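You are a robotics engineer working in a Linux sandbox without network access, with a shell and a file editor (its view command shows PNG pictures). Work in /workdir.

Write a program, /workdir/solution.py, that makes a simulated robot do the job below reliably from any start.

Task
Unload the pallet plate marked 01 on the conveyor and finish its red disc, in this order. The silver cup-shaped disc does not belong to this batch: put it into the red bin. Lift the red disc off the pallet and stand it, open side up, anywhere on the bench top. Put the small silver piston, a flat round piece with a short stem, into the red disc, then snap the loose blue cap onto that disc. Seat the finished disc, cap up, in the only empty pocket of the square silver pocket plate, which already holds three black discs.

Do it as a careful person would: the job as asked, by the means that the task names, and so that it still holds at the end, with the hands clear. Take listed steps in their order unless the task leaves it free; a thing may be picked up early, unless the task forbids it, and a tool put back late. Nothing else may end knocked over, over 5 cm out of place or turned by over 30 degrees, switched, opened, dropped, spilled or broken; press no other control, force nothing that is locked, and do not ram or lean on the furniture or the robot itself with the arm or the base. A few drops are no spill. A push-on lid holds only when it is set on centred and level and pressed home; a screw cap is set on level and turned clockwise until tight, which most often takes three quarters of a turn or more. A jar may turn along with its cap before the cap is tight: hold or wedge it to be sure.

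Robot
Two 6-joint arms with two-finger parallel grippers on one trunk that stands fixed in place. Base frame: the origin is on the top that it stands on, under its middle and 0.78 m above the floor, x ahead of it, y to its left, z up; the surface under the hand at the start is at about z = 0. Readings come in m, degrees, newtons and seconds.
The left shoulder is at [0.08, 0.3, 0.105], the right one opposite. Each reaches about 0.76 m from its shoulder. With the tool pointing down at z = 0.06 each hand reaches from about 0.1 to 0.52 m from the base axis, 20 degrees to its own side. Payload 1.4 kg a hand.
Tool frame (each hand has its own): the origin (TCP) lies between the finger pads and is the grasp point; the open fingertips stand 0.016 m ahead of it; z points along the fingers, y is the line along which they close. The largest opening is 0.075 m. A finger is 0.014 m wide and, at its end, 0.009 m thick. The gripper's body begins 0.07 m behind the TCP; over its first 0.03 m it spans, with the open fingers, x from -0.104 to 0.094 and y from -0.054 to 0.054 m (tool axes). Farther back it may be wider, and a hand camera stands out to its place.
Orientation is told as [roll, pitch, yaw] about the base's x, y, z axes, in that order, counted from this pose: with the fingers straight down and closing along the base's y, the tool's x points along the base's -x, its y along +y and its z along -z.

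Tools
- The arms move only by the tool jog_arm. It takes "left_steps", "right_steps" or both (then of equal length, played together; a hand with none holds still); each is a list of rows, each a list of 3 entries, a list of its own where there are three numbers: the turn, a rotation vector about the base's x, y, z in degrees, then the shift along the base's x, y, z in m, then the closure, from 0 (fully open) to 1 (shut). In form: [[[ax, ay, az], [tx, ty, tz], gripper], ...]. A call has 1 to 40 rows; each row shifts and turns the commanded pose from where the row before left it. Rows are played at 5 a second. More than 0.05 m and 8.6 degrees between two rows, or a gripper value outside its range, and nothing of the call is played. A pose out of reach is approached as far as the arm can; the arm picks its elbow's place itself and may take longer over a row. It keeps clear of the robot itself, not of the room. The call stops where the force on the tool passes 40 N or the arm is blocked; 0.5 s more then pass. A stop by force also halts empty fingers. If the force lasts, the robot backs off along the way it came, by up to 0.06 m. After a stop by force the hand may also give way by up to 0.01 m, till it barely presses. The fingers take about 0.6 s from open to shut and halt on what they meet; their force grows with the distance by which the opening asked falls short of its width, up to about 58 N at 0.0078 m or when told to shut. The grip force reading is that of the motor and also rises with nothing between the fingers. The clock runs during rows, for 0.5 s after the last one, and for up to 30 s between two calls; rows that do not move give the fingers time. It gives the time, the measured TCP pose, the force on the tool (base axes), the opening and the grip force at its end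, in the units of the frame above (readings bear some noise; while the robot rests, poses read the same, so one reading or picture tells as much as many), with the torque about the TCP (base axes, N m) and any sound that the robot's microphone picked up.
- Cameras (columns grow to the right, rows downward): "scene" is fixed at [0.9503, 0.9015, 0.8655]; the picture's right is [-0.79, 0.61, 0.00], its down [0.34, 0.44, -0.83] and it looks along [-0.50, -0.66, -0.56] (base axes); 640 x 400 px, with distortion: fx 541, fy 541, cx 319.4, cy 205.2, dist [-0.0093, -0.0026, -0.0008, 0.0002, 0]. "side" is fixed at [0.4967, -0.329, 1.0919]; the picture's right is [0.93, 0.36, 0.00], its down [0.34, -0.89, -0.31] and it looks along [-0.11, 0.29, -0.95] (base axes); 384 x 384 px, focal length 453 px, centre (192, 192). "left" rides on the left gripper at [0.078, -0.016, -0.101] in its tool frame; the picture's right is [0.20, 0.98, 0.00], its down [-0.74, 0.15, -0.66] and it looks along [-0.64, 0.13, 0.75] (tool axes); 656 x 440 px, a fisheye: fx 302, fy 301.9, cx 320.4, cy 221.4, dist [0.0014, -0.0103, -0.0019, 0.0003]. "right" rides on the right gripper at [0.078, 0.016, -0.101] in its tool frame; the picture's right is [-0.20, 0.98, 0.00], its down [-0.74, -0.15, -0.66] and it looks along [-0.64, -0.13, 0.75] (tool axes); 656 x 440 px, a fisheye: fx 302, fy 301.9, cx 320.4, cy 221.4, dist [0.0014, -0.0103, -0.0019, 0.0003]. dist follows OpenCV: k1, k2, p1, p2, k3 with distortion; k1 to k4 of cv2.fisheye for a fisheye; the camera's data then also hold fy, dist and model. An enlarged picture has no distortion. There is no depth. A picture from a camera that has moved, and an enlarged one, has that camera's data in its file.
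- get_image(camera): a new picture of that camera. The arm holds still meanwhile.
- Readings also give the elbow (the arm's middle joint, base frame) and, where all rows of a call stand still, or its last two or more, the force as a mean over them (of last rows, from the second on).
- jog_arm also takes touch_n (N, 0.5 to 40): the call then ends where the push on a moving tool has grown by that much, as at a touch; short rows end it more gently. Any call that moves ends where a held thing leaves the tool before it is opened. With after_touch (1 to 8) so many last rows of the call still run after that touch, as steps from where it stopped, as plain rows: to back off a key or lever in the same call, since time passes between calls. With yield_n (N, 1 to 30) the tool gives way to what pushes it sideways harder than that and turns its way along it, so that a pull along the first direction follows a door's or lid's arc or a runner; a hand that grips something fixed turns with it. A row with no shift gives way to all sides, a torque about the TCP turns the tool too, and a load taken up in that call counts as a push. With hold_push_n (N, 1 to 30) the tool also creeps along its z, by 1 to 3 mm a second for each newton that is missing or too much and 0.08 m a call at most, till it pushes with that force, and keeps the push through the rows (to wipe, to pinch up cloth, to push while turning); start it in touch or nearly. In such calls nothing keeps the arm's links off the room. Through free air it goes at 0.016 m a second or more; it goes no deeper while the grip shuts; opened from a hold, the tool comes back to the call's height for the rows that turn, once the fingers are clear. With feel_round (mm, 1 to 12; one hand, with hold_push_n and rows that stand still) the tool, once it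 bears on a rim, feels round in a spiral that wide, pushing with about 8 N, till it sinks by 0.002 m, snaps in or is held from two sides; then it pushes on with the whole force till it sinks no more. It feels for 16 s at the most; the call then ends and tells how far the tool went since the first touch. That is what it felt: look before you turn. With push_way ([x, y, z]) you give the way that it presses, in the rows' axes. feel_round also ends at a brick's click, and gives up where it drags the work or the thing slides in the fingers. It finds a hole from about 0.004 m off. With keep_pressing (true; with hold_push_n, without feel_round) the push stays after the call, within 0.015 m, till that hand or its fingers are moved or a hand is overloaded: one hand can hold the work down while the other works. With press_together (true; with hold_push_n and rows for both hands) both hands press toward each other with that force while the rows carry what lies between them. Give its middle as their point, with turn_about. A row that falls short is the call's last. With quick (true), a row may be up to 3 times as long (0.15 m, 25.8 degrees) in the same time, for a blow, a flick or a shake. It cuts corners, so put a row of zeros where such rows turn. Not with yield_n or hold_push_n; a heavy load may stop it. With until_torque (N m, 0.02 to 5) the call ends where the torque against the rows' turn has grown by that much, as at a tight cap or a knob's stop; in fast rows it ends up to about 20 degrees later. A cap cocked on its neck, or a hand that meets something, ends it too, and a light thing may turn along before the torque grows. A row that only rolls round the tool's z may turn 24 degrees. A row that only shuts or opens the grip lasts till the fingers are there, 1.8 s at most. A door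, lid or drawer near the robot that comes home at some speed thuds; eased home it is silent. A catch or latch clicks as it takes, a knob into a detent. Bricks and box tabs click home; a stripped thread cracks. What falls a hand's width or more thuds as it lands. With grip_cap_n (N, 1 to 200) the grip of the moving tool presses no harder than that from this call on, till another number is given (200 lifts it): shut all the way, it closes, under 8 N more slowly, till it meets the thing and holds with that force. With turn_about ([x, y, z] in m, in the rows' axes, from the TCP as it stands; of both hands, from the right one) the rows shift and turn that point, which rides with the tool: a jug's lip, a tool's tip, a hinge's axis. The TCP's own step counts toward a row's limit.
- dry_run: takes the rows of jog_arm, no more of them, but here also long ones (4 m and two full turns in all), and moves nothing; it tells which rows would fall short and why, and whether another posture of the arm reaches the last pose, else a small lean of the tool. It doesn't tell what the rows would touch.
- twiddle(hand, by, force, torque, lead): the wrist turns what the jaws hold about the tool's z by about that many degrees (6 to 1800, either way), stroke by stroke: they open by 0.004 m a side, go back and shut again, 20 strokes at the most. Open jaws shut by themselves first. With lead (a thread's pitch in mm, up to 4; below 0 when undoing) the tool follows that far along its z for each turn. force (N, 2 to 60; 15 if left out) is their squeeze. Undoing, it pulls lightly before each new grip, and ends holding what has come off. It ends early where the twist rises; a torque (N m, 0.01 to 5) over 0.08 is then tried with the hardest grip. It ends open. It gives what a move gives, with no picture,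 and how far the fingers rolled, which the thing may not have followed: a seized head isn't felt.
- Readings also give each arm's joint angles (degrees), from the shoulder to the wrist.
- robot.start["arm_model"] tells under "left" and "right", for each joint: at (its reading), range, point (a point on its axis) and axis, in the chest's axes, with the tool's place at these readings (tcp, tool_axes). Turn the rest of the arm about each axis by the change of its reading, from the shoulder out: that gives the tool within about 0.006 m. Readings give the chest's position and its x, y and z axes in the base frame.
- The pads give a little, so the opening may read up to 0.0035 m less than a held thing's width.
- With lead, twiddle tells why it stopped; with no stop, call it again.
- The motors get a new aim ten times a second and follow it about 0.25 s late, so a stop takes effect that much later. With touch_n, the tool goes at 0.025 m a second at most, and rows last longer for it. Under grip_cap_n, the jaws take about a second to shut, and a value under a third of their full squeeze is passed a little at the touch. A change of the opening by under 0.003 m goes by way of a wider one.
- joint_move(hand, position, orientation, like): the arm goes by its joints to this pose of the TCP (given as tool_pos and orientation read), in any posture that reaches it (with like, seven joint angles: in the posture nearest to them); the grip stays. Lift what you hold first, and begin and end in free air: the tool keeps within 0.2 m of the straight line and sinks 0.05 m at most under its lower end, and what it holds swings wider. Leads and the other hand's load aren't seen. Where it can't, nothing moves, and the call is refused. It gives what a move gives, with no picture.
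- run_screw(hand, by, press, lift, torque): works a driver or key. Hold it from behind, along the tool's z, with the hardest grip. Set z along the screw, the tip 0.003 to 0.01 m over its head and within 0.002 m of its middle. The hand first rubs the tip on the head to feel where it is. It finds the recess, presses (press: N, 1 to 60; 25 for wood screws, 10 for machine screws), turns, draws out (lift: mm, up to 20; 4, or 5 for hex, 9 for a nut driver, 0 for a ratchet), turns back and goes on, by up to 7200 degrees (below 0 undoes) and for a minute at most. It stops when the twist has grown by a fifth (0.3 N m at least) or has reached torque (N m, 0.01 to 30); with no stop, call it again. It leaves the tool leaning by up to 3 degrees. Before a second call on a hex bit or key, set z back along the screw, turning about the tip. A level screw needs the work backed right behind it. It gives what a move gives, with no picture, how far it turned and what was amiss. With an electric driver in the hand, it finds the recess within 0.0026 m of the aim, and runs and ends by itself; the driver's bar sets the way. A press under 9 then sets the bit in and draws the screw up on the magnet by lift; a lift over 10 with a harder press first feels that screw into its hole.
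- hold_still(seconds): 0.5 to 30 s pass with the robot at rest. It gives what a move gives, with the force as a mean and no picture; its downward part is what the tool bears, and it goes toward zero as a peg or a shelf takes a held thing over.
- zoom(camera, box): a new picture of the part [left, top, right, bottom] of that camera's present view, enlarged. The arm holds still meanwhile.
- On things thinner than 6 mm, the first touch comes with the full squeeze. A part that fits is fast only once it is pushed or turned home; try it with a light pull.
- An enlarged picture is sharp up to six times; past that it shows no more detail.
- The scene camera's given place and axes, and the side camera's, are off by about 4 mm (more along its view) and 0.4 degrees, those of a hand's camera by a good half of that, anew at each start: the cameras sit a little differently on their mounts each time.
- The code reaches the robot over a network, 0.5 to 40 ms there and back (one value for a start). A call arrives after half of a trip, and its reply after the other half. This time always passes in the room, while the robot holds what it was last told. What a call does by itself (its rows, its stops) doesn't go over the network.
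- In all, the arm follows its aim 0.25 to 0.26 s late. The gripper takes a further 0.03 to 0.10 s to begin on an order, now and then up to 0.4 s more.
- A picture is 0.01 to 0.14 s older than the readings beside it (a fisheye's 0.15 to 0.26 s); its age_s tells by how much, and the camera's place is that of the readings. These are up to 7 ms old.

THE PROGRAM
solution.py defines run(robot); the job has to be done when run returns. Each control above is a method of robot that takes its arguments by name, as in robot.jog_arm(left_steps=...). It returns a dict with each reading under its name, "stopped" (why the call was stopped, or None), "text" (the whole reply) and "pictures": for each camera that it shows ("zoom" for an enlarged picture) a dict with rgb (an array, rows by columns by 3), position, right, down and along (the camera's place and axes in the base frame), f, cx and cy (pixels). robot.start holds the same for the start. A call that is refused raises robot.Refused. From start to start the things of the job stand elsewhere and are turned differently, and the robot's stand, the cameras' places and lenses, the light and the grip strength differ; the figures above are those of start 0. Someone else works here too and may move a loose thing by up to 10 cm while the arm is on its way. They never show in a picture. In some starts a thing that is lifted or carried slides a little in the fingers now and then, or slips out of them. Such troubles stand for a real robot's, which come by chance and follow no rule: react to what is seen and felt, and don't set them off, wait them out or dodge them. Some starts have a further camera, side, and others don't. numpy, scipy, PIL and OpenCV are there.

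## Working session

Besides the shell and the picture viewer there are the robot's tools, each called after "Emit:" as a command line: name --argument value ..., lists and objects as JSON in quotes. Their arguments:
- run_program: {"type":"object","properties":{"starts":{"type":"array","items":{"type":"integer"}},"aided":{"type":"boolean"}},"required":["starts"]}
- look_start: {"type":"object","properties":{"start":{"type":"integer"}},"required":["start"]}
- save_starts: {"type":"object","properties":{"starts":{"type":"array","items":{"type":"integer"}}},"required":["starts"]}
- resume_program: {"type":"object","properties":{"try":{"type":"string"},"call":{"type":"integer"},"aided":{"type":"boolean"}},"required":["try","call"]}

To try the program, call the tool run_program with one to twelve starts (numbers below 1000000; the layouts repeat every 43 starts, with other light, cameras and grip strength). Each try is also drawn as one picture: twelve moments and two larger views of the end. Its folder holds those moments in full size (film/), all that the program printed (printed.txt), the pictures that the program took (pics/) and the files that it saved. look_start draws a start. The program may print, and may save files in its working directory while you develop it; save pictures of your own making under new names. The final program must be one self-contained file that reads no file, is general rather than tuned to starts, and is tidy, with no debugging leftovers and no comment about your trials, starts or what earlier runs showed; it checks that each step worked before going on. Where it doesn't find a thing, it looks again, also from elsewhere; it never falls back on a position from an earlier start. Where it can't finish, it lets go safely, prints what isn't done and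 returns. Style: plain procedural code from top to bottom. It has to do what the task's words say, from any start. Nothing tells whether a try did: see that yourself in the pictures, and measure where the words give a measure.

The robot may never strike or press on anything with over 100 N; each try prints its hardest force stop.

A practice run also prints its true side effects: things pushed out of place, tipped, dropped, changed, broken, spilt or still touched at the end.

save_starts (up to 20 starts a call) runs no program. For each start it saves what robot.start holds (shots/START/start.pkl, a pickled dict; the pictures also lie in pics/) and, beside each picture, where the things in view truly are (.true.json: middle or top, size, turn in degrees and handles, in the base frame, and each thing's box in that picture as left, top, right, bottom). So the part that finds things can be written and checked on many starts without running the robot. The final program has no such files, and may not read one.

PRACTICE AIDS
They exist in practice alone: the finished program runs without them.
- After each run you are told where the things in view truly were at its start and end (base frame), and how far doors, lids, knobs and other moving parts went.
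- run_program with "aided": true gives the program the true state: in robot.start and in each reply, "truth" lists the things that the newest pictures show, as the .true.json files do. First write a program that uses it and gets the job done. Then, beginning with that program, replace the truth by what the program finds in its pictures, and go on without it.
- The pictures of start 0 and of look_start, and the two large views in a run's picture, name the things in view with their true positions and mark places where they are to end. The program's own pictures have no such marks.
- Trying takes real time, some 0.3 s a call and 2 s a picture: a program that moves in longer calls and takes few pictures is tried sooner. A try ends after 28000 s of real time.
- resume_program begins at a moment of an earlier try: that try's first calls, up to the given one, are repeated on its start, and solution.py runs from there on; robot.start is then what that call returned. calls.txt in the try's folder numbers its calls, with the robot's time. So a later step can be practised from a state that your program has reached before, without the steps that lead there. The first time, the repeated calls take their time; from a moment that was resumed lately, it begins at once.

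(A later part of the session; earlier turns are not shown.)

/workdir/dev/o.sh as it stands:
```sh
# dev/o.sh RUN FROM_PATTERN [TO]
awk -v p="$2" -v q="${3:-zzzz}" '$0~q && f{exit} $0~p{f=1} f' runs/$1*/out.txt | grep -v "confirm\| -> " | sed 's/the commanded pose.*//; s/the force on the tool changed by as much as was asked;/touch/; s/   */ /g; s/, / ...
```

Emit:
run_program --starts '[28,5,12,0]' --aided true

```text
start 28: the program ran to its end; ended at 394 s after 202 calls; force stops 0; side effects: none; picture: runs/022_start28/film.png
truly, at the start (base frame, m): disc middle [0.564, -0.015, 0.161], turned 0.0 degrees; rejects bin middle [0.405, -0.27, 0.025], turned 131.0 degrees; disc middle [0.564, 0.111, 0.161], turned 0.0 degrees; work bench top [0.225, 0.4, 0.0], turned 0.0 degrees; piston middle [0.318, 0.094, 0.008], turned 139.0 degrees; silver plate second pocket top [0.347, 0.021, 0.008], turned 0.0 degrees; conveyor stop button middle [0.432, 0.399, 0.06], slid to -0.0 (shut 0.0, open 0.004); emergency stop middle [0.49, 0.399, 0.081], slid to 0.0 (shut 0.0, open 0.008); conveyor start button middle [0.432, 0.438, 0.06], slid to -0.0 (shut 0.0, open 0.004); belt speed dial middle [0.441, 0.485, 0.064], turned to 0.0 degrees (shut -45.0, open 45.0); parts scale middle [0.588, -0.35, 0.009], turned 0.0 degrees; cap middle [0.25, -0.172, 0.004], turned 0.0 degrees; destination switch middle [0.443, 0.553, 0.064], turned to -45.0 degrees (shut -45.0, open 45.0); disc middle [0.413, -0.045, 0.019], turned 0.0 degrees; disc middle [0.347, -0.045, 0.019], turned 0.0 degrees; main switch middle [0.496, 0.553, 0.064], turned to 90.0 degrees (shut 0.0, open 90.0)
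truly, at the end (base frame, m): disc middle [0.47, -0.043, 0.013], turned 38.0 degrees; rejects bin middle [0.405, -0.27, 0.025], turned 131.0 degrees; disc middle [0.565, 0.111, 0.161], turned -1.0 degrees; work bench top [0.225, 0.4, 0.0], turned 0.0 degrees; piston middle [0.318, 0.094, 0.008], turned 139.0 degrees; silver plate second pocket top [0.347, 0.021, 0.008], turned 0.0 degrees; disc tray middle [0.265, 0.55, 0.008], turned 0.0 degrees; conveyor start button middle [0.432, 0.438, 0.06], slid to -0.0 (shut 0.0, open 0.004); conveyor stop button middle [0.432, 0.399, 0.06], slid to -0.0 (shut 0.0, open 0.004); belt speed dial middle [0.441, 0.485, 0.064], turned to 0.0 degrees (shut -45.0, open 45.0); destination switch middle [0.443, 0.553, 0.064], turned to -45.0 degrees (shut -45.0, open 45.0); emergency stop middle [0.49, 0.399, 0.081], slid to 0.0 (shut 0.0, open 0.008); main switch middle [0.496, 0.553, 0.064], turned to 90.0 degrees (shut 0.0, open 90.0); pallet gate middle [0.471, 0.65, 0.135], slid to 0.0 (shut 0.0, open 0.024); cap middle [0.25, -0.172, 0.004], turned 0.0 degrees; parts scale middle [0.588, -0.35, 0.009], turned 0.0 degrees
truly, parts that move: conveyor stop button slides from 0 (shut) to 4 (open) mm: -0 at the start, -0 to -0 on the way, -0 at the end; emergency stop slides from 0 (shut) to 8 (open) mm: 0 at the start, 0 to 0 on the way, 0 at the end; conveyor start button slides from 0 (shut) to 4 (open) mm: -0 at the start, -0 to -0 on the way, -0 at the end; belt speed dial turns from -45 (shut) to 45 (open) degrees: 0 at the start, 0 to 0 on the way, 0 at the end; destination switch turns from -45 (shut) to 45 (open) degrees: -45 at the start, -45 to -45 on the way, -45 at the end; main switch turns from 0 (shut) to 90 (open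) degrees: 90 at the start, 90 to 90 on the way, 90 at the end; parts scale tare button slides from 0 (shut) to 2 (open) mm: -0 at the start, -0 to -0 on the way, -0 at the end; pallet gate slides from 0 (shut) to 24 (open) mm: 0 at the start, 0 to 0 on the way, 0 at the end
Not done: put the silver disc into the red bin
Not done: stand the red disc on the bench
Not done: put the piston into the red disc
Not done: snap the loose cap onto the red disc
Not done: seat the finished disc in the empty pocket

start 5: the program ran to its end; ended at 289 s after 220 calls; force stops 0; side effects: none; picture: runs/022_start5/film.png
truly, at the start (base frame, m): disc middle [0.564, -0.065, 0.161], turned 0.0 degrees; rejects bin middle [0.383, -0.287, 0.025], turned -49.0 degrees; disc middle [0.564, 0.061, 0.161], turned 0.0 degrees; work bench top [0.225, 0.35, 0.0], turned 0.0 degrees; piston middle [0.206, 0.074, 0.008], turned 1.0 degrees; silver plate second pocket top [0.294, 0.073, 0.008], turned 0.0 degrees; conveyor stop button middle [0.432, 0.349, 0.06], slid to -0.0 (shut 0.0, open 0.004); emergency stop middle [0.49, 0.349, 0.081], slid to 0.0 (shut 0.0, open 0.008); conveyor start button middle [0.432, 0.388, 0.06], slid to -0.0 (shut 0.0, open 0.004); belt speed dial middle [0.441, 0.435, 0.064], turned to 0.0 degrees (shut -45.0, open 45.0); destination switch middle [0.443, 0.503, 0.064], turned to -45.0 degrees (shut -45.0, open 45.0); main switch middle [0.496, 0.503, 0.064], turned to 90.0 degrees (shut 0.0, open 90.0); parts scale middle [0.588, -0.4, 0.009], turned 0.0 degrees; cap middle [0.36, 0.073, 0.031], turned 0.0 degrees; disc middle [0.36, 0.073, 0.019], turned 0.0 degrees; disc tray middle [0.265, 0.5, 0.008], turned 0.0 degrees
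truly, at the end (base frame, m): disc middle [0.376, -0.29, 0.016], turned -22.0 degrees; rejects bin middle [0.383, -0.287, 0.025], turned -49.0 degrees; disc middle [0.293, 0.073, 0.021], turned -14.0 degrees; work bench top [0.225, 0.35, 0.0], turned 0.0 degrees; piston middle [0.292, 0.073, 0.021], turned 46.0 degrees; silver plate second pocket top [0.294, 0.073, 0.008], turned 0.0 degrees; disc tray middle [0.265, 0.5, 0.008], turned 0.0 degrees; belt speed dial middle [0.441, 0.435, 0.064], turned to 0.0 degrees (shut -45.0, open 45.0); conveyor start button middle [0.432, 0.388, 0.06], slid to -0.0 (shut 0.0, open 0.004); destination switch middle [0.443, 0.503, 0.064], turned to -45.0 degrees (shut -45.0, open 45.0); conveyor stop button middle [0.432, 0.349, 0.06], slid to -0.0 (shut 0.0, open 0.004); pallet gate middle [0.471, 0.6, 0.135], slid to 0.0 (shut 0.0, open 0.024); emergency stop middle [0.49, 0.349, 0.081], slid to 0.0 (shut 0.0, open 0.008); main switch middle [0.496, 0.503, 0.064], turned to 90.0 degrees (shut 0.0, open 90.0); measure button middle [0.336, 0.71, 0.027], slid to -0.0 (shut 0.0, open 0.004); cap middle [0.293, 0.073, 0.033], turned 33.0 degrees
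truly, parts that move: conveyor stop button slides from 0 (shut) to 4 (open) mm: -0 at the start, -0 to -0 on the way, -0 at the end; emergency stop slides from 0 (shut) to 8 (open) mm: 0 at the start, 0 to 0 on the way, 0 at the end; conveyor start button slides from 0 (shut) to 4 (open) mm: -0 at the start, -0 to -0 on the way, -0 at the end; belt speed dial turns from -45 (shut) to 45 (open) degrees: 0 at the start, 0 to 0 on the way, 0 at the end; destination switch turns from -45 (shut) to 45 (open) degrees: -45 at the start, -45 to -45 on the way, -45 at the end; main switch turns from 0 (shut) to 90 (open) degrees: 90 at the start, 90 to 90 on the way, 90 at the end; pallet gate slides from 0 (shut) to 24 (open) mm: 0 at the start, 0 to 0 on the way, 0 at the end; measure button slides from 0 (shut) to 4 (open) mm: -0 at the start, -0 to -0 on the way, -0 at the end

start 12: the program ran to its end; ended at 654 s after 379 calls; force stops 0; side effects: none; picture: runs/022_start12/film.png
truly, at the start (base frame, m): disc middle [0.514, -0.215, 0.161], turned 0.0 degrees; rejects bin middle [0.401, -0.179, 0.025], turned -56.0 degrees; disc middle [0.514, -0.089, 0.161], turned 0.0 degrees; work bench top [0.175, 0.2, 0.0], turned 0.0 degrees; piston middle [0.185, 0.092, 0.008], turned 66.0 degrees; silver plate second pocket top [0.297, 0.096, 0.008], turned 0.0 degrees; belt speed dial middle [0.391, 0.285, 0.064], turned to 0.0 degrees (shut -45.0, open 45.0); destination switch middle [0.393, 0.353, 0.064], turned to -45.0 degrees (shut -45.0, open 45.0); conveyor start button middle [0.382, 0.238, 0.06], slid to -0.0 (shut 0.0, open 0.004); main switch middle [0.446, 0.353, 0.064], turned to 90.0 degrees (shut 0.0, open 90.0); emergency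 stop middle [0.44, 0.199, 0.081], slid to 0.0 (shut 0.0, open 0.008); conveyor stop button middle [0.382, 0.199, 0.06], slid to -0.0 (shut 0.0, open 0.004); pallet gate middle [0.421, 0.45, 0.135], slid to 0.0 (shut 0.0, open 0.024); pallet plate middle [0.545, -0.152, 0.13], turned 0.0 degrees; cap middle [0.363, 0.096, 0.031], turned 0.0 degrees; disc tray middle [0.215, 0.35, 0.008], turned 0.0 degrees
truly, at the end (base frame, m): disc middle [0.395, -0.174, 0.016], turned 70.0 degrees; rejects bin middle [0.401, -0.179, 0.025], turned -56.0 degrees; disc middle [0.166, -0.001, 0.013], turned 47.0 degrees; work bench top [0.175, 0.2, 0.0], turned 0.0 degrees; piston middle [0.166, -0.002, 0.013], turned 65.0 degrees; silver plate second pocket top [0.297, 0.096, 0.008], turned 0.0 degrees; pallet gate middle [0.421, 0.45, 0.135], slid to 0.0 (shut 0.0, open 0.024); disc tray middle [0.215, 0.35, 0.008], turned 0.0 degrees; measure button middle [0.286, 0.56, 0.027], slid to -0.0 (shut 0.0, open 0.004); destination switch middle [0.393, 0.353, 0.064], turned to -45.0 degrees (shut -45.0, open 45.0); belt speed dial middle [0.391, 0.285, 0.064], turned to 0.0 degrees (shut -45.0, open 45.0); main switch middle [0.446, 0.353, 0.064], turned to 90.0 degrees (shut 0.0, open 90.0); conveyor start button middle [0.382, 0.238, 0.06], slid to -0.0 (shut 0.0, open 0.004); conveyor stop button middle [0.382, 0.199, 0.06], slid to -0.0 (shut 0.0, open 0.004); emergency stop middle [0.44, 0.199, 0.081], slid to 0.0 (shut 0.0, open 0.008); parts scale middle [0.538, -0.55, 0.009], turned 0.0 degrees
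truly, parts that move: belt speed dial turns from -45 (shut) to 45 (open) degrees: 0 at the start, 0 to 0 on the way, 0 at the end; destination switch turns from -45 (shut) to 45 (open) degrees: -45 at the start, -45 to -45 on the way, -45 at the end; conveyor start button slides from 0 (shut) to 4 (open) mm: -0 at the start, -0 to -0 on the way, -0 at the end; main switch turns from 0 (shut) to 90 (open) degrees: 90 at the start, 90 to 90 on the way, 90 at the end; emergency stop slides from 0 (shut) to 8 (open) mm: 0 at the start, 0 to 0 on the way, 0 at the end; conveyor stop button slides from 0 (shut) to 4 (open) mm: -0 at the start, -0 to -0 on the way, -0 at the end; pallet gate slides from 0 (shut) to 24 (open) mm: 0 at the start, 0 to 0 on the way, 0 at the end; measure button slides from 0 (shut) to 4 (open) mm: -0 at the start, -0 to -0 on the way, -0 at the end
Not done: seat the finished disc in the empty pocket

start 0: the program ran to its end; ended at 500 s after 413 calls; force stops 0; side effects: none; picture: runs/022_start0/film.png
truly, at the start (base frame, m): disc middle [0.564, -0.015, 0.161], turned 0.0 degrees; rejects bin middle [0.306, -0.375, 0.025], turned 162.0 degrees; disc middle [0.564, 0.111, 0.161], turned 0.0 degrees; work bench top [0.225, 0.4, 0.0], turned 0.0 degrees; piston middle [0.416, 0.05, 0.008], turned 5.0 degrees; silver plate second pocket top [0.347, -0.049, 0.008], turned 0.0 degrees; conveyor stop button middle [0.432, 0.399, 0.06], slid to -0.0 (shut 0.0, open 0.004); emergency stop middle [0.49, 0.399, 0.081], slid to 0.0 (shut 0.0, open 0.008); conveyor start button middle [0.432, 0.438, 0.06], slid to -0.0 (shut 0.0, open 0.004); belt speed dial middle [0.441, 0.485, 0.064], turned to 0.0 degrees (shut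 -45.0, open 45.0); cap middle [0.25, -0.242, 0.004], turned 0.0 degrees; disc middle [0.413, -0.115, 0.019], turned 0.0 degrees; disc middle [0.347, -0.115, 0.019], turned 0.0 degrees; parts scale middle [0.588, -0.35, 0.009], turned 0.0 degrees; pocket plate middle [0.38, -0.082, 0.008], turned 0.0 degrees; destination switch middle [0.443, 0.553, 0.064], turned to -45.0 degrees (shut -45.0, open 45.0)
truly, at the end (base frame, m): disc middle [0.296, -0.37, 0.016], turned -61.0 degrees; rejects bin middle [0.306, -0.375, 0.025], turned 162.0 degrees; disc middle [0.306, 0.064, 0.013], turned -48.0 degrees; work bench top [0.225, 0.4, 0.0], turned 0.0 degrees; piston middle [0.306, 0.065, 0.013], turned -17.0 degrees; silver plate second pocket top [0.347, -0.049, 0.008], turned 0.0 degrees; disc tray middle [0.265, 0.55, 0.008], turned 0.0 degrees; conveyor start button middle [0.432, 0.438, 0.06], slid to -0.0 (shut 0.0, open 0.004); conveyor stop button middle [0.432, 0.399, 0.06], slid to -0.0 (shut 0.0, open 0.004); belt speed dial middle [0.441, 0.485, 0.064], turned to 0.0 degrees (shut -45.0, open 45.0); destination switch middle [0.443, 0.553, 0.064], turned to -45.0 degrees (shut -45.0, open 45.0); emergency stop middle [0.49, 0.399, 0.081], slid to 0.0 (shut 0.0, open 0.008); main switch middle [0.496, 0.553, 0.064], turned to 90.0 degrees (shut 0.0, open 90.0); pallet gate middle [0.471, 0.65, 0.135], slid to 0.0 (shut 0.0, open 0.024); disc middle [0.347, -0.115, 0.019], turned 0.0 degrees; disc middle [0.413, -0.115, 0.019], turned 0.0 degrees
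truly, parts that move: conveyor stop button slides from 0 (shut) to 4 (open) mm: -0 at the start, -0 to -0 on the way, -0 at the end; emergency stop slides from 0 (shut) to 8 (open) mm: 0 at the start, 0 to 0 on the way, 0 at the end; conveyor start button slides from 0 (shut) to 4 (open) mm: -0 at the start, -0 to -0 on the way, -0 at the end; belt speed dial turns from -45 (shut) to 45 (open) degrees: 0 at the start, 0 to 0 on the way, 0 at the end; destination switch turns from -45 (shut) to 45 (open) degrees: -45 at the start, -45 to -45 on the way, -45 at the end; main switch turns from 0 (shut) to 90 (open) degrees: 90 at the start, 90 to 90 on the way, 90 at the end; pallet gate slides from 0 (shut) to 24 (open) mm: 0 at the start, 0 to 0 on the way, 0 at the end; measure button slides from 0 (shut) to 4 (open) mm: -0 at the start, -0 to -0 on the way, -0 at the end
Not done: seat the finished disc in the empty pocket
```

```bash
cd /workdir; sh dev/o.sh 022_start28 "=====" | head -120
```

```text
10 ===== discard_silver_disc
11 plan left 40 [0] 0.258 
15 fit l red disc on the pallet 0.966 [567.0,114.7,146.1] ax [1.1,0.5] d [0.8,0.2,-0.6] err [3,4,-3] 0
16 plan left 40 [0] 0.258 
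17 fit l silver disc on the pallet 0.94 [567.1,-8.5,151.6] ax [0.5,0.3] d [-3.7,4.6,2.9] err [3,6,3] 0
18 plan right 45 [0] 0.297 
22 fit r red disc on the pallet 0.966 [563.4,131.2,174.7] ax [-2.1,-3.2] d [6.8,8.2,-2.7] err [-1,20,26] 0
23 fit r silver disc on the pallet 0.709 [557.2,-9.8,148.8] ax [-0.8,-0.8] d [2.4,0.7,-0.5] err [-7,5,0] 0
24 plan right 45 [0] 0.295 
26 fit r silver disc on the pallet 0.754 [559.3,-10.9,146.9] ax [0.0,-2.5] d [2.9,-0.3,-2.0] err [-5,4,-2] 0
29 gripped silver disc on the pallet 0.039 [12.2,0.0,24.6]
31 # heard: thud | stopped in row 6 (right hand): the held thing left the tool; 
31 LOST silver disc 0.014
31 ===== discard_silver_disc
34 fit l silver disc 0.464 [398.6,68.8,-109.4] ax [-10.7,0.5] d [83.0,-37.0,-109.4] err [-14,48,-117] 0
36 fit l silver disc 0.188 [59.2,-178.9,20.7] ax [-1.5,-17.9] d [5.1,20.9,20.7] err [-288,-134,13] 0
41 fit l silver disc 0.471 [450.8,-79.4,-33.0] ax [1.1,-4.3] d [24.5,-24.4,-33.0] err [-19,-36,-33] 0
43 fit l silver disc 0.638 [475.3,-40.0,-5.1] ax [0.9,-1.2] d [-4.9,7.1,-5.1] err [5,3,-5] 0
45 plan right 35 [60] 1.493 
49 fit r silver disc 0.37 [456.2,-20.8,-13.9] ax [2.6,2.9] d [-3.0,1.3,-13.9] err [-14,22,-14] 0
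50 fit r tipped silver disc 0.884 [460.5,-40.4,2.1] ax [-0.4,-0.3] d [1.3,-18.2,2.1] err [-9,3,2] 0
50 face False 0.459
53 fit l silver disc 0.326 [383.8,65.3,-94.8] ax [-2.6,5.6] d [68.7,-36.2,-94.8] err [-29,44,-103] 0
55 fit l silver disc 0.087 [47.4,-248.4,-19.5] ax [0.9,-0.4] d [-4.0,-43.3,-19.5] err [-300,-203,-27] 0
60 fit l silver disc 0.486 [377.1,-99.6,-37.0] ax [5.6,1.0] d [16.3,-31.9,-37.0] err [30,-55,-45] 0
62 fit l silver disc 0.594 [488.0,-135.8,-71.9] ax [2.3,-1.4] d [60.1,-74.8,-71.9] err [18,-93,-72] 0
65 fit r silver disc 0.304 [325.9,158.4,-61.2] ax [5.4,-5.9] d [30.3,66.2,-61.2] err [-87,137,-69] 0
67 fit r silver disc 0.449 [494.1,-11.2,-31.2] ax [5.0,1.6] d [23.6,19.8,-31.2] err [24,32,-31] 0
74 fit l silver disc 0.507 [257.8,-176.3,-18.9] ax [-0.2,0.3] d [1.9,-9.9,-18.9] err [-89,-131,-27] 0
76 fit l silver disc 0.522 [390.4,51.5,-117.2] ax [-10.5,4.4] d [68.1,-53.2,-117.2] err [-23,30,-125] 0
79 fit r silver disc 0.283 [332.9,-40.7,-25.0] ax [-1.5,-0.6] d [15.7,26.3,-25.0] err [-14,4,-33] 0
83 fit l silver disc 0.486 [414.8,64.6,-107.7] ax [-10.8,0.8] d [99.0,-34.7,-107.7] err [2,44,-116] 0
85 fit l silver disc 0.464 [552.0,-80.2,-40.0] ax [-0.2,-3.6] d [47.5,-21.1,-40.0] err [82,-37,-40] 0
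91 fit r silver disc 0.384 [370.8,178.2,-100.4] ax [-4.0,-6.5] d [82.5,88.4,-100.4] err [24,223,-108] 0
92 ===== discard_silver_disc
95 fit l silver disc 0.565 [405.2,56.4,-121.0] ax [-3.3,1.1] d [89.2,-43.5,-121.0] err [-8,35,-129] 0
97 fit l silver disc 0.174 [59.8,-167.9,32.0] ax [-1.1,-18.6] d [8.0,37.9,32.0] err [-287,-123,24] 0
102 fit l silver disc 0.652 [475.9,-43.8,-1.8] ax [0.8,-0.9] d [-10.7,8.1,-1.8] err [6,-1,-2] 0
104 plan right 35 [60] 1.292 
108 fit r silver disc 0.384 [455.8,-16.2,-16.4] ax [4.5,1.3] d [-3.6,5.4,-16.4] err [-14,27,-16] 0
109 fit r tipped silver disc 0.877 [460.8,-40.4,2.3] ax [-0.4,-0.3] d [1.4,-18.8,2.3] err [-9,3,2] 0
109 face False 0.506
112 fit l silver disc 0.435 [420.5,44.0,-138.8] ax [-7.9,10.1] d [105.5,-55.4,-138.8] err [7,23,-147] 0
114 fit l silver disc 0.109 [45.3,-232.5,-6.7] ax [2.3,-0.5] d [-3.3,-23.5,-6.7] err [-302,-188,-15] 0
119 fit l silver disc 0.464 [470.8,-107.0,-45.3] ax [-3.2,-2.4] d [36.1,-40.2,-45.3] err [1,-64,-45] 0
121 fit l silver disc 0.449 [503.9,-71.1,-24.7] ax [6.0,-2.7] d [18.7,-14.5,-24.7] err [34,-28,-25] 0
124 fit r silver disc 0.312 [330.0,155.9,-64.3] ax [-0.6,-3.3] d [25.3,68.0,-64.3] err [-83,135,-72] 0
126 fit r silver disc 0.746 [460.0,-36.1,0.2] ax [1.3,-0.1] d [-9.9,-4.8,0.2] err [-10,7,0] 0
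127 plan right 40 [75] 0.62 
132 fit r silver disc 0.254 [456.3,-15.8,6.4] ax [0.6,2.1] d [-5.2,-3.6,6.4] err [-14,27,6] 0
136 fit l silver disc 0.493 [402.5,57.1,-116.6] ax [-2.3,1.3] d [87.0,-41.7,-116.6] err [-10,36,-125] 0
138 fit l silver disc 0.188 [61.2,-161.5,37.8] ax [-1.2,-20.5] d [10.0,46.6,37.8] err [-286,-116,30] 0
143 fit l silver disc 0.471 [465.8,-100.2,-39.9] ax [-2.3,-2.7] d [34.2,-38.3,-39.9] err [-4,-57,-40] 0
145 fit l silver disc 0.399 [387.8,26.3,-122.6] ax [-14.4,10.1] d [73.2,-78.3,-122.6] err [-25,5,-131] 0
148 fit r silver disc 0.225 [308.9,114.0,-29.5] ax [4.2,0.6] d [5.3,27.5,-29.5] err [-104,93,-38] 0
150 fit r silver disc 0.761 [462.2,-38.0,0.1] ax [1.1,0.1] d [-10.9,-7.9,0.1] err [-8,5,0] 0
151 plan right 30 [75] 0.51 
155 fit r silver disc 0.362 [454.3,4.5,-18.4] ax [0.4,-0.9] d [-8.8,21.6,-18.4] err [41,-17,-26] 0
159 fit l silver disc 0.37 [377.0,71.5,-84.2] ax [-5.4,-2.5] d [60.7,-26.6,-84.2] err [-36,51,-92] 0
161 fit l silver disc 0.094 [45.8,-243.4,-14.3] ax [4.9,0.4] d [-3.7,-34.3,-14.3] err [-301,-198,-22] 0
166 fit l silver disc 0.471 [470.3,-106.9,-45.6] ax [-3.2,-2.7] d [36.7,-43.6,-45.6] err [0,-64,-46] 0
168 fit l silver disc 0.42 [518.2,-82.9,-34.8] ax [1.2,-4.8] d [29.3,-27.4,-34.8] err [48,-40,-35] 0
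171 fit r silver disc 0.413 [345.8,180.9,-85.3] ax [-2.9,-6.8] d [38.7,95.0,-85.3] err [-67,160,-93] 0
173 fit r silver disc 0.391 [502.8,-8.4,-34.9] ax [2.4,-0.3] d [25.9,23.2,-34.9] err [33,35,-35] 0
180 fit l silver disc 0.391 [266.0,-210.1,-38.4] ax [0.3,-5.5] d [9.9,-38.1,-38.4] err [-81,-165,-46] 0
182 fit l silver disc 0.37 [386.6,50.8,-107.4] ax [-13.0,12.0] d [69.7,-51.5,-107.4] err [-26,30,-115] 0
185 fit r silver disc 0.312 [337.8,-35.3,-33.1] ax [0.5,-3.7] d [18.5,35.4,-33.1] err [-9,10,-41] 0
189 fit l silver disc 0.377 [556.6,-84.8,-43.5] ax [-2.6,0.1] d [52.7,-26.7,-43.5] err [87,-42,-44] 0
190 fit l tipped silver disc 0.696 [483.9,-49.6,-0.7] ax [0.8,0.1] d [-20.0,8.5,-0.7] err [14,-7,-1] 0
190 face False 0.851
191 fit l silver disc 0.493 [422.1,59.0,-118.3] ax [-2.5,2.4] d [107.9,-35.4,-118.3] err [9,38,-126] 0
197 fit r silver disc 0.449 [402.8,212.6,-128.9] ax [0.2,-0.9] d [112.8,121.9,-128.9] err [-67,256,-129] 0
199 fit r silver disc 0.341 [345.8,-40.7,-37.9] ax [-2.3,0.6] d [43.3,18.4,-37.9] err [-1,4,-46] 0
202 real 959.438 cpu 244.657
```

```bash
cd /workdir; sh dev/o.sh 022_start12 "===== snap" | head -120
```

```text
154 ===== snap_cap
156 plan right 15 [0,0] 0.11 
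159 fit r cap 1.0 [187.9,-106.8,-0.5] ax [0.9,0.6] d [-0.1,0.2,-0.3] err [-12,-10,0] 0
161 plan right 15 [0,0] 0.108 
164 fit r cap 0.987 [188.5,-105.8,-0.3] ax [0.2,0.5] d [-1.2,-0.6,-0.3] err [-12,-9,0] 0
166 # stopped in row 17 (right hand): touch 
166 touch at [-0.5,-0.6,-2.2]
169 gripped cap 0.038 [2.3,-0.0,19.5]
172 plan right 15 [0] 0.061 
175 fit r red disc 0.947 [157.0,-8.4,0.6] ax [-0.6,-1.0] d [-8.0,-14.0,25.9] err [-8,-6,1] 0
175 inside 0.985 0.75 0.199
175 TRUE [('disc',[0.395,-0.174,0.016],0),('disc',[0.165,-0.002,0.012],0),('piston',[0.166,-0.003,0.013],0)]
177 fit r held cap 1.0 [154.1,-9.4,42.8] ax [1.5,-1.0] d [-0.6,0.7,1.7] err [-9,-7,0] 1
177 fit r red disc 0.929 [155.5,-11.6,0.3] ax [-0.1,0.2] d [-0.4,-1.0,0.3] err [-9,-10,0] 0
177 line up [-1.5,2.1,42.6] lean 1.722
179 fit r held cap 1.0 [153.6,-11.0,29.4] ax [0.1,0.7] d [-0.5,-0.9,1.0] err [-11,-8,0] 0
179 fit r red disc 0.783 [153.3,-11.0,0.9] ax [-0.2,0.1] d [-2.1,0.0,0.8] err [-12,-9,1] 0
179 line up [0.2,0.0,28.5] lean 0.583
180 # stopped in row 10 (right hand): touch 
181 cap sunk 6.009 False
181 TRUE [('piston',[0.166,-0.002,0.013],0),('cap',[0.165,-0.002,0.025],0),('cap',[0.363,0.096,0.031],0)]
184 fit r covered disc 1.0 [154.6,-10.8,0.6] ax [-0.4,-0.1] d [1.4,0.4,0.4] err [-11,-9,1] 0
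186 # stopped in row 8 (right hand): touch 
187 # heard: snap
187 pressed True
187 TRUE [('piston',[0.166,-0.002,0.013],0),('cap',[0.166,-0.002,0.025],0),('cap',[0.363,0.096,0.031],0)]
190 fit r finished disc 0.984 [154.7,-10.0,-0.5] ax [0.4,0.8] d [0.2,1.1,-0.7] err [-11,-9,-1] 0
190 TRUE [('disc',[0.395,-0.174,0.016],0),('disc',[0.166,-0.001,0.013],0),('piston',[0.166,-0.002,0.013],0),('cap',[0.166,-0.001,0.025],0),('cap',[0.363,0.096,0.031],0)]
191 ===== seat_disc
192 plan right 15 [0] 0.106 
197 fit l pocket 0.969 [300.8,86.8,7.0] ax [-0.4,0.6] d [3.7,0.3,-1.0] err [4,-9,-1] None
199 # right hand would fall short: row 13 (row 13: the arm would meet the other arm; short by 0.036 m and 4.0 degrees; no clear posture reaches the last pose from here; it does with the tool
199 plan right 15 [0] 0.108 
205 fit l pocket 0.969 [299.9,88.6,6.9] ax [-0.3,0.3] d [1.6,0.2,-1.1] err [3,-7,-1] None
207 # right hand would fall short: row 13 (row 13: the arm would meet the other arm; short by 0.038 m and 4.0 degrees; no clear posture reaches the last pose from here; it does with the tool
207 plan right 15 [0] 0.11 
213 fit l pocket 0.959 [300.0,90.1,7.2] ax [-0.3,0.2] d [1.4,1.6,-0.8] err [3,-6,-1] None
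215 # right hand would fall short: row 13 (row 13: the arm would meet the other arm; short by 0.039 m and 4.0 degrees; no clear posture reaches the last pose from here; it does with the tool
215 plan right 15 [0] 0.109 
221 fit l pocket 0.969 [298.9,90.3,7.4] ax [-0.3,0.2] d [0.8,0.5,-0.6] err [2,-6,-1] None
223 # right hand would fall short: row 13 (row 13: the arm would meet the other arm; short by 0.041 m and 4.0 degrees; no clear posture reaches the last pose from here; it does with the tool
223 plan right 15 [0] 0.108 
229 fit l pocket 0.948 [298.6,91.7,7.6] ax [-0.2,0.0] d [0.9,0.7,-0.4] err [2,-4,0] None
231 # right hand would fall short: row 13 (row 13: the arm would meet the other arm; short by 0.041 m and 4.0 degrees; no clear posture reaches the last pose from here; it does with the tool
231 plan right 15 [0] 0.107 
237 fit l pocket 0.959 [297.7,91.1,7.8] ax [-0.2,0.1] d [1.6,-0.4,-0.2] err [1,-5,0] None
239 # right hand would fall short: row 13 (row 13: the arm would meet the other arm; short by 0.044 m and 5.0 degrees; no clear posture reaches the last pose from here; it does with the tool
239 plan right 15 [0] 0.107 
245 fit l pocket 0.979 [297.9,91.5,7.5] ax [-0.1,0.2] d [2.2,-0.5,-0.5] err [1,-4,-1] None
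247 # right hand would fall short: row 13 (row 13: the arm would meet the other arm; short by 0.042 m and 5.0 degrees; no clear posture reaches the last pose from here; it does with the tool
247 plan right 15 [0] 0.108 
250 ===== seat_disc
253 fit l pocket 0.969 [297.6,92.0,8.1] ax [-0.1,-0.0] d [1.2,-0.1,0.1] err [1,-4,0] None
255 # right hand would fall short: row 13 (row 13: the arm would meet the other arm; short by 0.044 m and 5.0 degrees; no clear posture reaches the last pose from here; it does with the tool
255 plan right 15 [0] 0.106 
261 fit l pocket 0.969 [297.1,92.1,8.2] ax [-0.1,-0.1] d [2.5,0.4,0.2] err [0,-4,0] None
263 # right hand would fall short: row 13 (row 13: the arm would meet the other arm; short by 0.045 m and 5.0 degrees; no clear posture reaches the last pose from here; it does with the tool
263 plan right 15 [0] 0.106 
269 fit l pocket 0.969 [297.2,92.3,7.7] ax [-0.0,0.1] d [2.6,0.2,-0.3] err [0,-4,0] None
271 # right hand would fall short: row 13 (row 13: the arm would meet the other arm; short by 0.044 m and 5.0 degrees; no clear posture reaches the last pose from here; it does with the tool
271 plan right 15 [0] 0.107 
277 fit l pocket 0.969 [296.8,92.2,7.9] ax [-0.0,0.1] d [1.7,1.5,-0.1] err [0,-4,0] None
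279 # right hand would fall short: row 13 (row 13: the arm would meet the other arm; short by 0.044 m and 5.0 degrees; no clear posture reaches the last pose from here; it does with the tool
279 plan right 15 [0] 0.106 
285 fit l pocket 0.969 [297.1,92.8,7.6] ax [-0.0,0.0] d [2.1,1.3,-0.4] err [0,-3,0] None
287 # right hand would fall short: row 13 (row 13: the arm would meet the other arm; short by 0.044 m and 5.0 degrees; no clear posture reaches the last pose from here; it does with the tool
287 plan right 15 [0] 0.107 
293 fit l pocket 0.969 [296.5,92.1,8.0] ax [-0.0,-0.0] d [1.5,-0.8,-0.0] err [0,-4,0] None
295 # right hand would fall short: row 13 (row 13: the arm would meet the other arm; short by 0.043 m and 5.0 degrees; no clear posture reaches the last pose from here; it does with the tool
295 plan right 15 [0] 0.106 
301 fit l pocket 0.959 [296.3,92.1,8.2] ax [-0.0,-0.1] d [1.7,1.5,0.2] err [-1,-4,0] None
303 # right hand would fall short: row 13 (row 13: the arm would meet the other arm; short by 0.044 m and 5.0 degrees; no clear posture reaches the last pose from here; it does with the tool
303 plan right 15 [0] 0.105 
309 fit l pocket 0.948 [296.3,91.8,7.9] ax [0.1,-0.0] d [1.4,0.4,-0.1] err [-1,-4,0] None
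311 # right hand would fall short: row 13 (row 13: the arm would meet the other arm; short by 0.045 m and 5.0 degrees; no clear posture reaches the last pose from here; it does with the tool
311 plan right 15 [0] 0.106 
314 ===== seat_disc
317 fit l pocket 0.959 [297.3,92.6,7.8] ax [-0.0,0.1] d [2.2,1.0,-0.2] err [0,-3,0] None
319 # right hand would fall short: row 13 (row 13: the arm would meet the other arm; short by 0.043 m and 5.0 degrees; no clear posture reaches the last pose from here; it does with the tool
319 plan right 15 [0] 0.107 
325 fit l pocket 0.948 [296.4,91.8,8.0] ax [-0.0,-0.0] d [2.1,0.0,-0.0] err [-1,-4,0] None
327 # right hand would fall short: row 13 (row 13: the arm would meet the other arm; short by 0.044 m and 5.0 degrees; no clear posture reaches the last pose from here; it does with the tool
327 plan right 15 [0] 0.106 
333 fit l pocket 0.959 [296.8,92.0,7.8] ax [-0.1,0.0] d [1.5,2.1,-0.2] err [0,-4,0] None
335 # right hand would fall short: row 13 (row 13: the arm would meet the other arm; short by 0.042 m and 5.0 degrees; no clear posture reaches the last pose from here; it does with the tool
335 plan right 15 [0] 0.107 
341 fit l pocket 0.948 [296.5,92.4,8.4] ax [-0.0,0.1] d [0.3,1.8,0.4] err [0,-4,0] None
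343 # right hand would fall short: row 13 (row 13: the arm would meet the other arm; short by 0.046 m and 5.0 degrees; no clear posture reaches the last pose from here; it does with the tool
343 plan right 15 [0] 0.105 
349 fit l pocket 0.959 [296.2,92.7,7.9] ax [0.1,-0.0] d [1.2,0.3,-0.1] err [-1,-3,0] None
351 # right hand would fall short: row 13 (row 13: the arm would meet the other arm; short by 0.045 m and 5.0 degrees; no clear posture reaches the last pose from here; it does with the tool
351 plan right 15 [0] 0.106 
357 fit l pocket 0.959 [296.8,92.5,8.4] ax [-0.0,0.0] d [0.8,0.8,0.4] err [0,-4,0] None
359 # right hand would fall short: row 13 (row 13: the arm would meet the other arm; short by 0.042 m and 5.0 degrees; no clear posture reaches the last pose from here; it does with the tool
359 plan right 15 [0] 0.093 
365 fit l pocket 0.969 [296.5,92.0,7.5] ax [-0.1,0.0] d [1.8,1.8,-0.5] err [0,-4,0] None
367 # right hand would fall short: row 13 (row 13: the arm would meet the other arm; short by 0.044 m and 5.0 degrees; no clear posture reaches the last pose from here; it does with the tool
367 plan right 15 [0] 0.107 
373 fit l pocket 0.959 [296.2,92.1,8.1] ax [-0.0,0.0] d [1.4,1.1,0.1] err [-1,-4,0] None
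375 # right hand would fall short: row 13 (row 13: the arm would meet the other arm; short by 0.044 m and 5.0 degrees; no clear posture reaches the last pose from here; it does with the tool
375 plan right 15 [0] 0.106 
379 real 1252.502 cpu 87.371
```

```bash
cd /workdir; sed -n '/^191 =====/,/^207/p' runs/022_start12/out.txt | cut -c1-200; python dev/ov.py 022_start12 193-198 3 0.7; cp tmp/a.png tmp/b.png; python dev/ov.py 022_start28 42,43,48-50,125,126,131,132 3 0.6;  sh dev/o.sh 022_start0 "===== seat" | head -70
```

```text
191 ===== seat_disc
192 plan right 15 [0] 0.106 
194 confirm right pocket [297.3, 91.6, 7.9] []
196 confirm left pocket None [(0.74, [297.0, 87.0, 8.0]), (0.53, [504.0, 376.0, 8.0]), (0.53, [549.0, 404.0, 8.0])]
197    fit l pocket 0.969 [300.8, 86.8, 7.0] ax [-0.4, 0.6] d [3.7, 0.3, -1.0] err [4, -9, -1] None
197      -> [299.6, 88.6, 7.2] offset [0.0, 0.2, 0.0, 0.3, -0.2, 0.6, -0.0]
199       # right hand would fall short: row 13 (row 13: the arm would meet the other arm; short by 0.036 m and 4.0 degrees; no clear posture reaches the last pose from here; it does with the tool tur
199 plan right 15 [0] 0.108 
202 confirm right pocket [299.6, 88.6, 7.2] []
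204 confirm left pocket None [(0.81, [298.0, 88.0, 8.0]), (0.53, [500.0, 378.0, 8.0]), (0.52, [549.0, 406.0, 8.0])]
205    fit l pocket 0.969 [299.9, 88.6, 6.9] ax [-0.3, 0.3] d [1.6, 0.2, -1.1] err [3, -7, -1] None
205      -> [299.4, 89.6, 7.2] offset [0.0, 0.2, 0.0, 0.2, 0.1, 0.6, -0.0]
207       # right hand would fall short: row 13 (row 13: the arm would meet the other arm; short by 0.038 m and 4.0 degrees; no clear posture reaches the last pose from here; it does with the tool tur
4
9
221 ===== seat_disc
222 plan right 15 [0] 0.099 
225 fit r pocket 0.897 [348.3,-38.7,1.4] ax [-1.8,0.6] d [3.5,3.2,-6.6] err [1,10,-7] None
226 plan right 15 [15] 0.217 
228 plan right 10 [0,0] 0.205 
231 fit r finished disc 0.971 [237.8,31.7,2.6] ax [0.0,-0.3] d [1.2,2.4,-7.7] err [-1,13,3] 0
233 plan right 10 [0,0] 0.205 
236 fit r finished disc 0.978 [237.6,30.9,0.4] ax [0.2,0.2] d [-0.3,-0.2,-0.5] err [-1,12,0] 0
239 gripped finished disc 0.039 [3.7,0.0,27.6]
242 plan right 10 [0] 0.13 
245 fit r pocket 0.979 [349.7,-37.5,2.2] ax [-0.8,-0.1] d [2.2,3.2,-5.8] err [3,12,-6] None
247 fit r held finished disc 1.0 [345.8,-37.4,41.5] ax [0.2,0.5] d [-1.5,0.1,0.0] err [-1,11,1] 0
247 fit r pocket 0.934 [348.2,-37.1,-0.1] ax [6.0,3.9] d [0.2,0.8,-5.7] err [1,12,-8] None
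247 line up [-4.3,-1.6,41.4] lean 2.811
254 fit r held finished disc 0.904 [361.7,-27.8,21.0] ax [-2.9,-0.4] d [1.6,1.0,1.0] err [11,19,8] 5
254 fit r pocket 0.636 [357.9,-29.1,19.5] ax [-12.4,-14.0] d [-3.1,-1.4,12.4] err [11,20,12] None
255 spot [252.0,48.0,0.0]
257 spot [252.0,48.0,0.0]
259 fit r held finished disc 0.874 [252.3,49.8,78.4] ax [-3.2,-1.6] d [0.4,0.5,-0.4] err [4,21,11] 5
261 # stopped in row 3 (right hand): touch 
262 # stopped in row 6 (right hand): touch 
262 set down [251.4,46.1,8.9]
265 fit r finished disc 0.971 [253.6,46.7,9.5] ax [-1.8,-2.8] d [1.6,-1.3,9.5] err [6,24,9] 0
266 ===== seat_disc
267 plan right 15 [0] 0.097 
270 fit r pocket 0.979 [357.1,-32.7,6.5] ax [-2.0,-1.1] d [0.9,2.0,-1.5] err [10,16,-1] None
271 plan right 15 [15] 0.178 
273 plan right 15 [0,0] 0.201 
276 fit r finished disc 0.971 [249.7,39.3,4.6] ax [-0.5,-0.7] d [1.4,2.6,-7.4] err [2,16,5] 0
278 plan right 15 [0,0] 0.207 
281 fit r finished disc 0.986 [247.6,36.6,1.4] ax [0.0,0.1] d [-0.5,-0.1,-0.0] err [0,14,1] 0
284 gripped finished disc 0.038 [6.3,0.0,26.6]
287 plan right 15 [0] 0.099 
290 fit r pocket 0.887 [349.2,-36.6,4.0] ax [-1.9,1.1] d [2.5,2.3,-4.0] err [2,12,-4] None
292 fit r held finished disc 0.99 [346.4,-34.9,44.3] ax [0.4,-0.0] d [-1.9,-0.1,-0.0] err [0,14,1] 0
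292 fit r pocket 0.968 [349.8,-34.1,5.9] ax [-1.3,-0.8] d [0.3,1.3,-0.7] err [3,15,-2] None
292 line up [-3.1,-0.7,38.4] lean 0.832
299 fit r held finished disc 1.0 [348.8,-35.5,20.2] ax [-0.0,0.1] d [-0.2,-0.1,0.3] err [0,12,3] 1
299 fit r pocket 0.79 [347.4,-37.9,10.7] ax [-3.6,-0.1] d [0.1,-2.2,3.5] err [0,11,3] None
299 line up [1.4,2.5,9.5] lean 0.588
303 fit r held finished disc 1.0 [345.9,-37.9,22.6] ax [-0.2,-0.0] d [0.0,0.0,-0.0] err [-2,11,1] 1
303 fit r pocket 0.825 [346.1,-37.3,5.2] ax [-0.0,-0.5] d [0.4,1.4,-3.3] err [-1,12,-3] None
303 line up [-0.3,-0.7,17.4] lean 0.618
304 # stopped in row 16 (right hand): touch 
304 in pocket [-0.8,-1.5,3.3]
304 TRUE [('piston',[0.349,-0.05,0.021],1)]
308 fit r held finished disc 1.0 [347.8,-35.8,20.1] ax [0.1,-0.1] d [-0.0,-0.0,-0.0] err [-2,12,2] 1
308 fit r pocket 0.825 [347.1,-35.6,4.6] ax [2.6,1.4] d [0.1,0.9,-2.6] err [0,13,-3] None
308 line up [0.6,-0.3,15.5] lean 0.699
309 # stopped in row 14 (right hand): touch 
310 # stopped in row 5 (right hand): touch 
310 in pocket [-0.9,-1.5,5.5]
310 TRUE [('piston',[0.349,-0.049,0.021],0)]
314 fit r held finished disc 1.0 [349.8,-33.1,20.1] ax [0.5,0.4] d [-0.1,-0.2,-0.0] err [0,13,5] 0
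314 fit r pocket 0.79 [348.8,-34.4,9.9] ax [-1.1,-1.0] d [-0.4,-0.5,2.6] err [2,15,2] None
314 line up [1.0,1.3,10.2] lean 1.039
318 fit r held finished disc 1.0 [348.4,-34.9,21.1] ax [-0.2,-0.1] d [-0.0,0.0,0.0] err [-1,13,4] 1
318 fit r pocket 0.825 [348.4,-34.5,7.2] ax [1.2,0.2] d [0.6,0.9,-1.2] err [1,14,-1] None
318 line up [-0.1,-0.4,13.9] lean 0.51
319 # stopped in row 4 (right hand): touch 
320 # stopped in row 7 (right hand): touch 
320 in pocket [-0.8,-0.3,10.7]
320 TRUE [('piston',[0.35,-0.048,0.028],1)]
323 fit r held finished disc 1.0 [350.3,-33.5,20.4] ax [-0.0,-0.1] d [0.1,0.0,-0.1] err [0,12,4] 1
323 fit r pocket 0.773 [348.5,-36.5,12.0] ax [-3.8,-0.5] d [-0.8,-2.4,4.1] err [2,13,4] None
323 line up [1.9,2.9,8.4] lean 0.863
326 fit r held finished disc 1.0 [346.5,-37.3,21.6] ax [0.2,0.0] d [-0.0,0.0,0.0] err [-1,11,2] 1
326 fit r pocket 0.825 [346.8,-37.1,5.6] ax [0.2,-0.1] d [1.3,0.9,-3.3] err [0,12,-2] None
326 line up [-0.4,-0.3,16.0] lean 0.353
327 # stopped in row 18 (right hand): touch 
```

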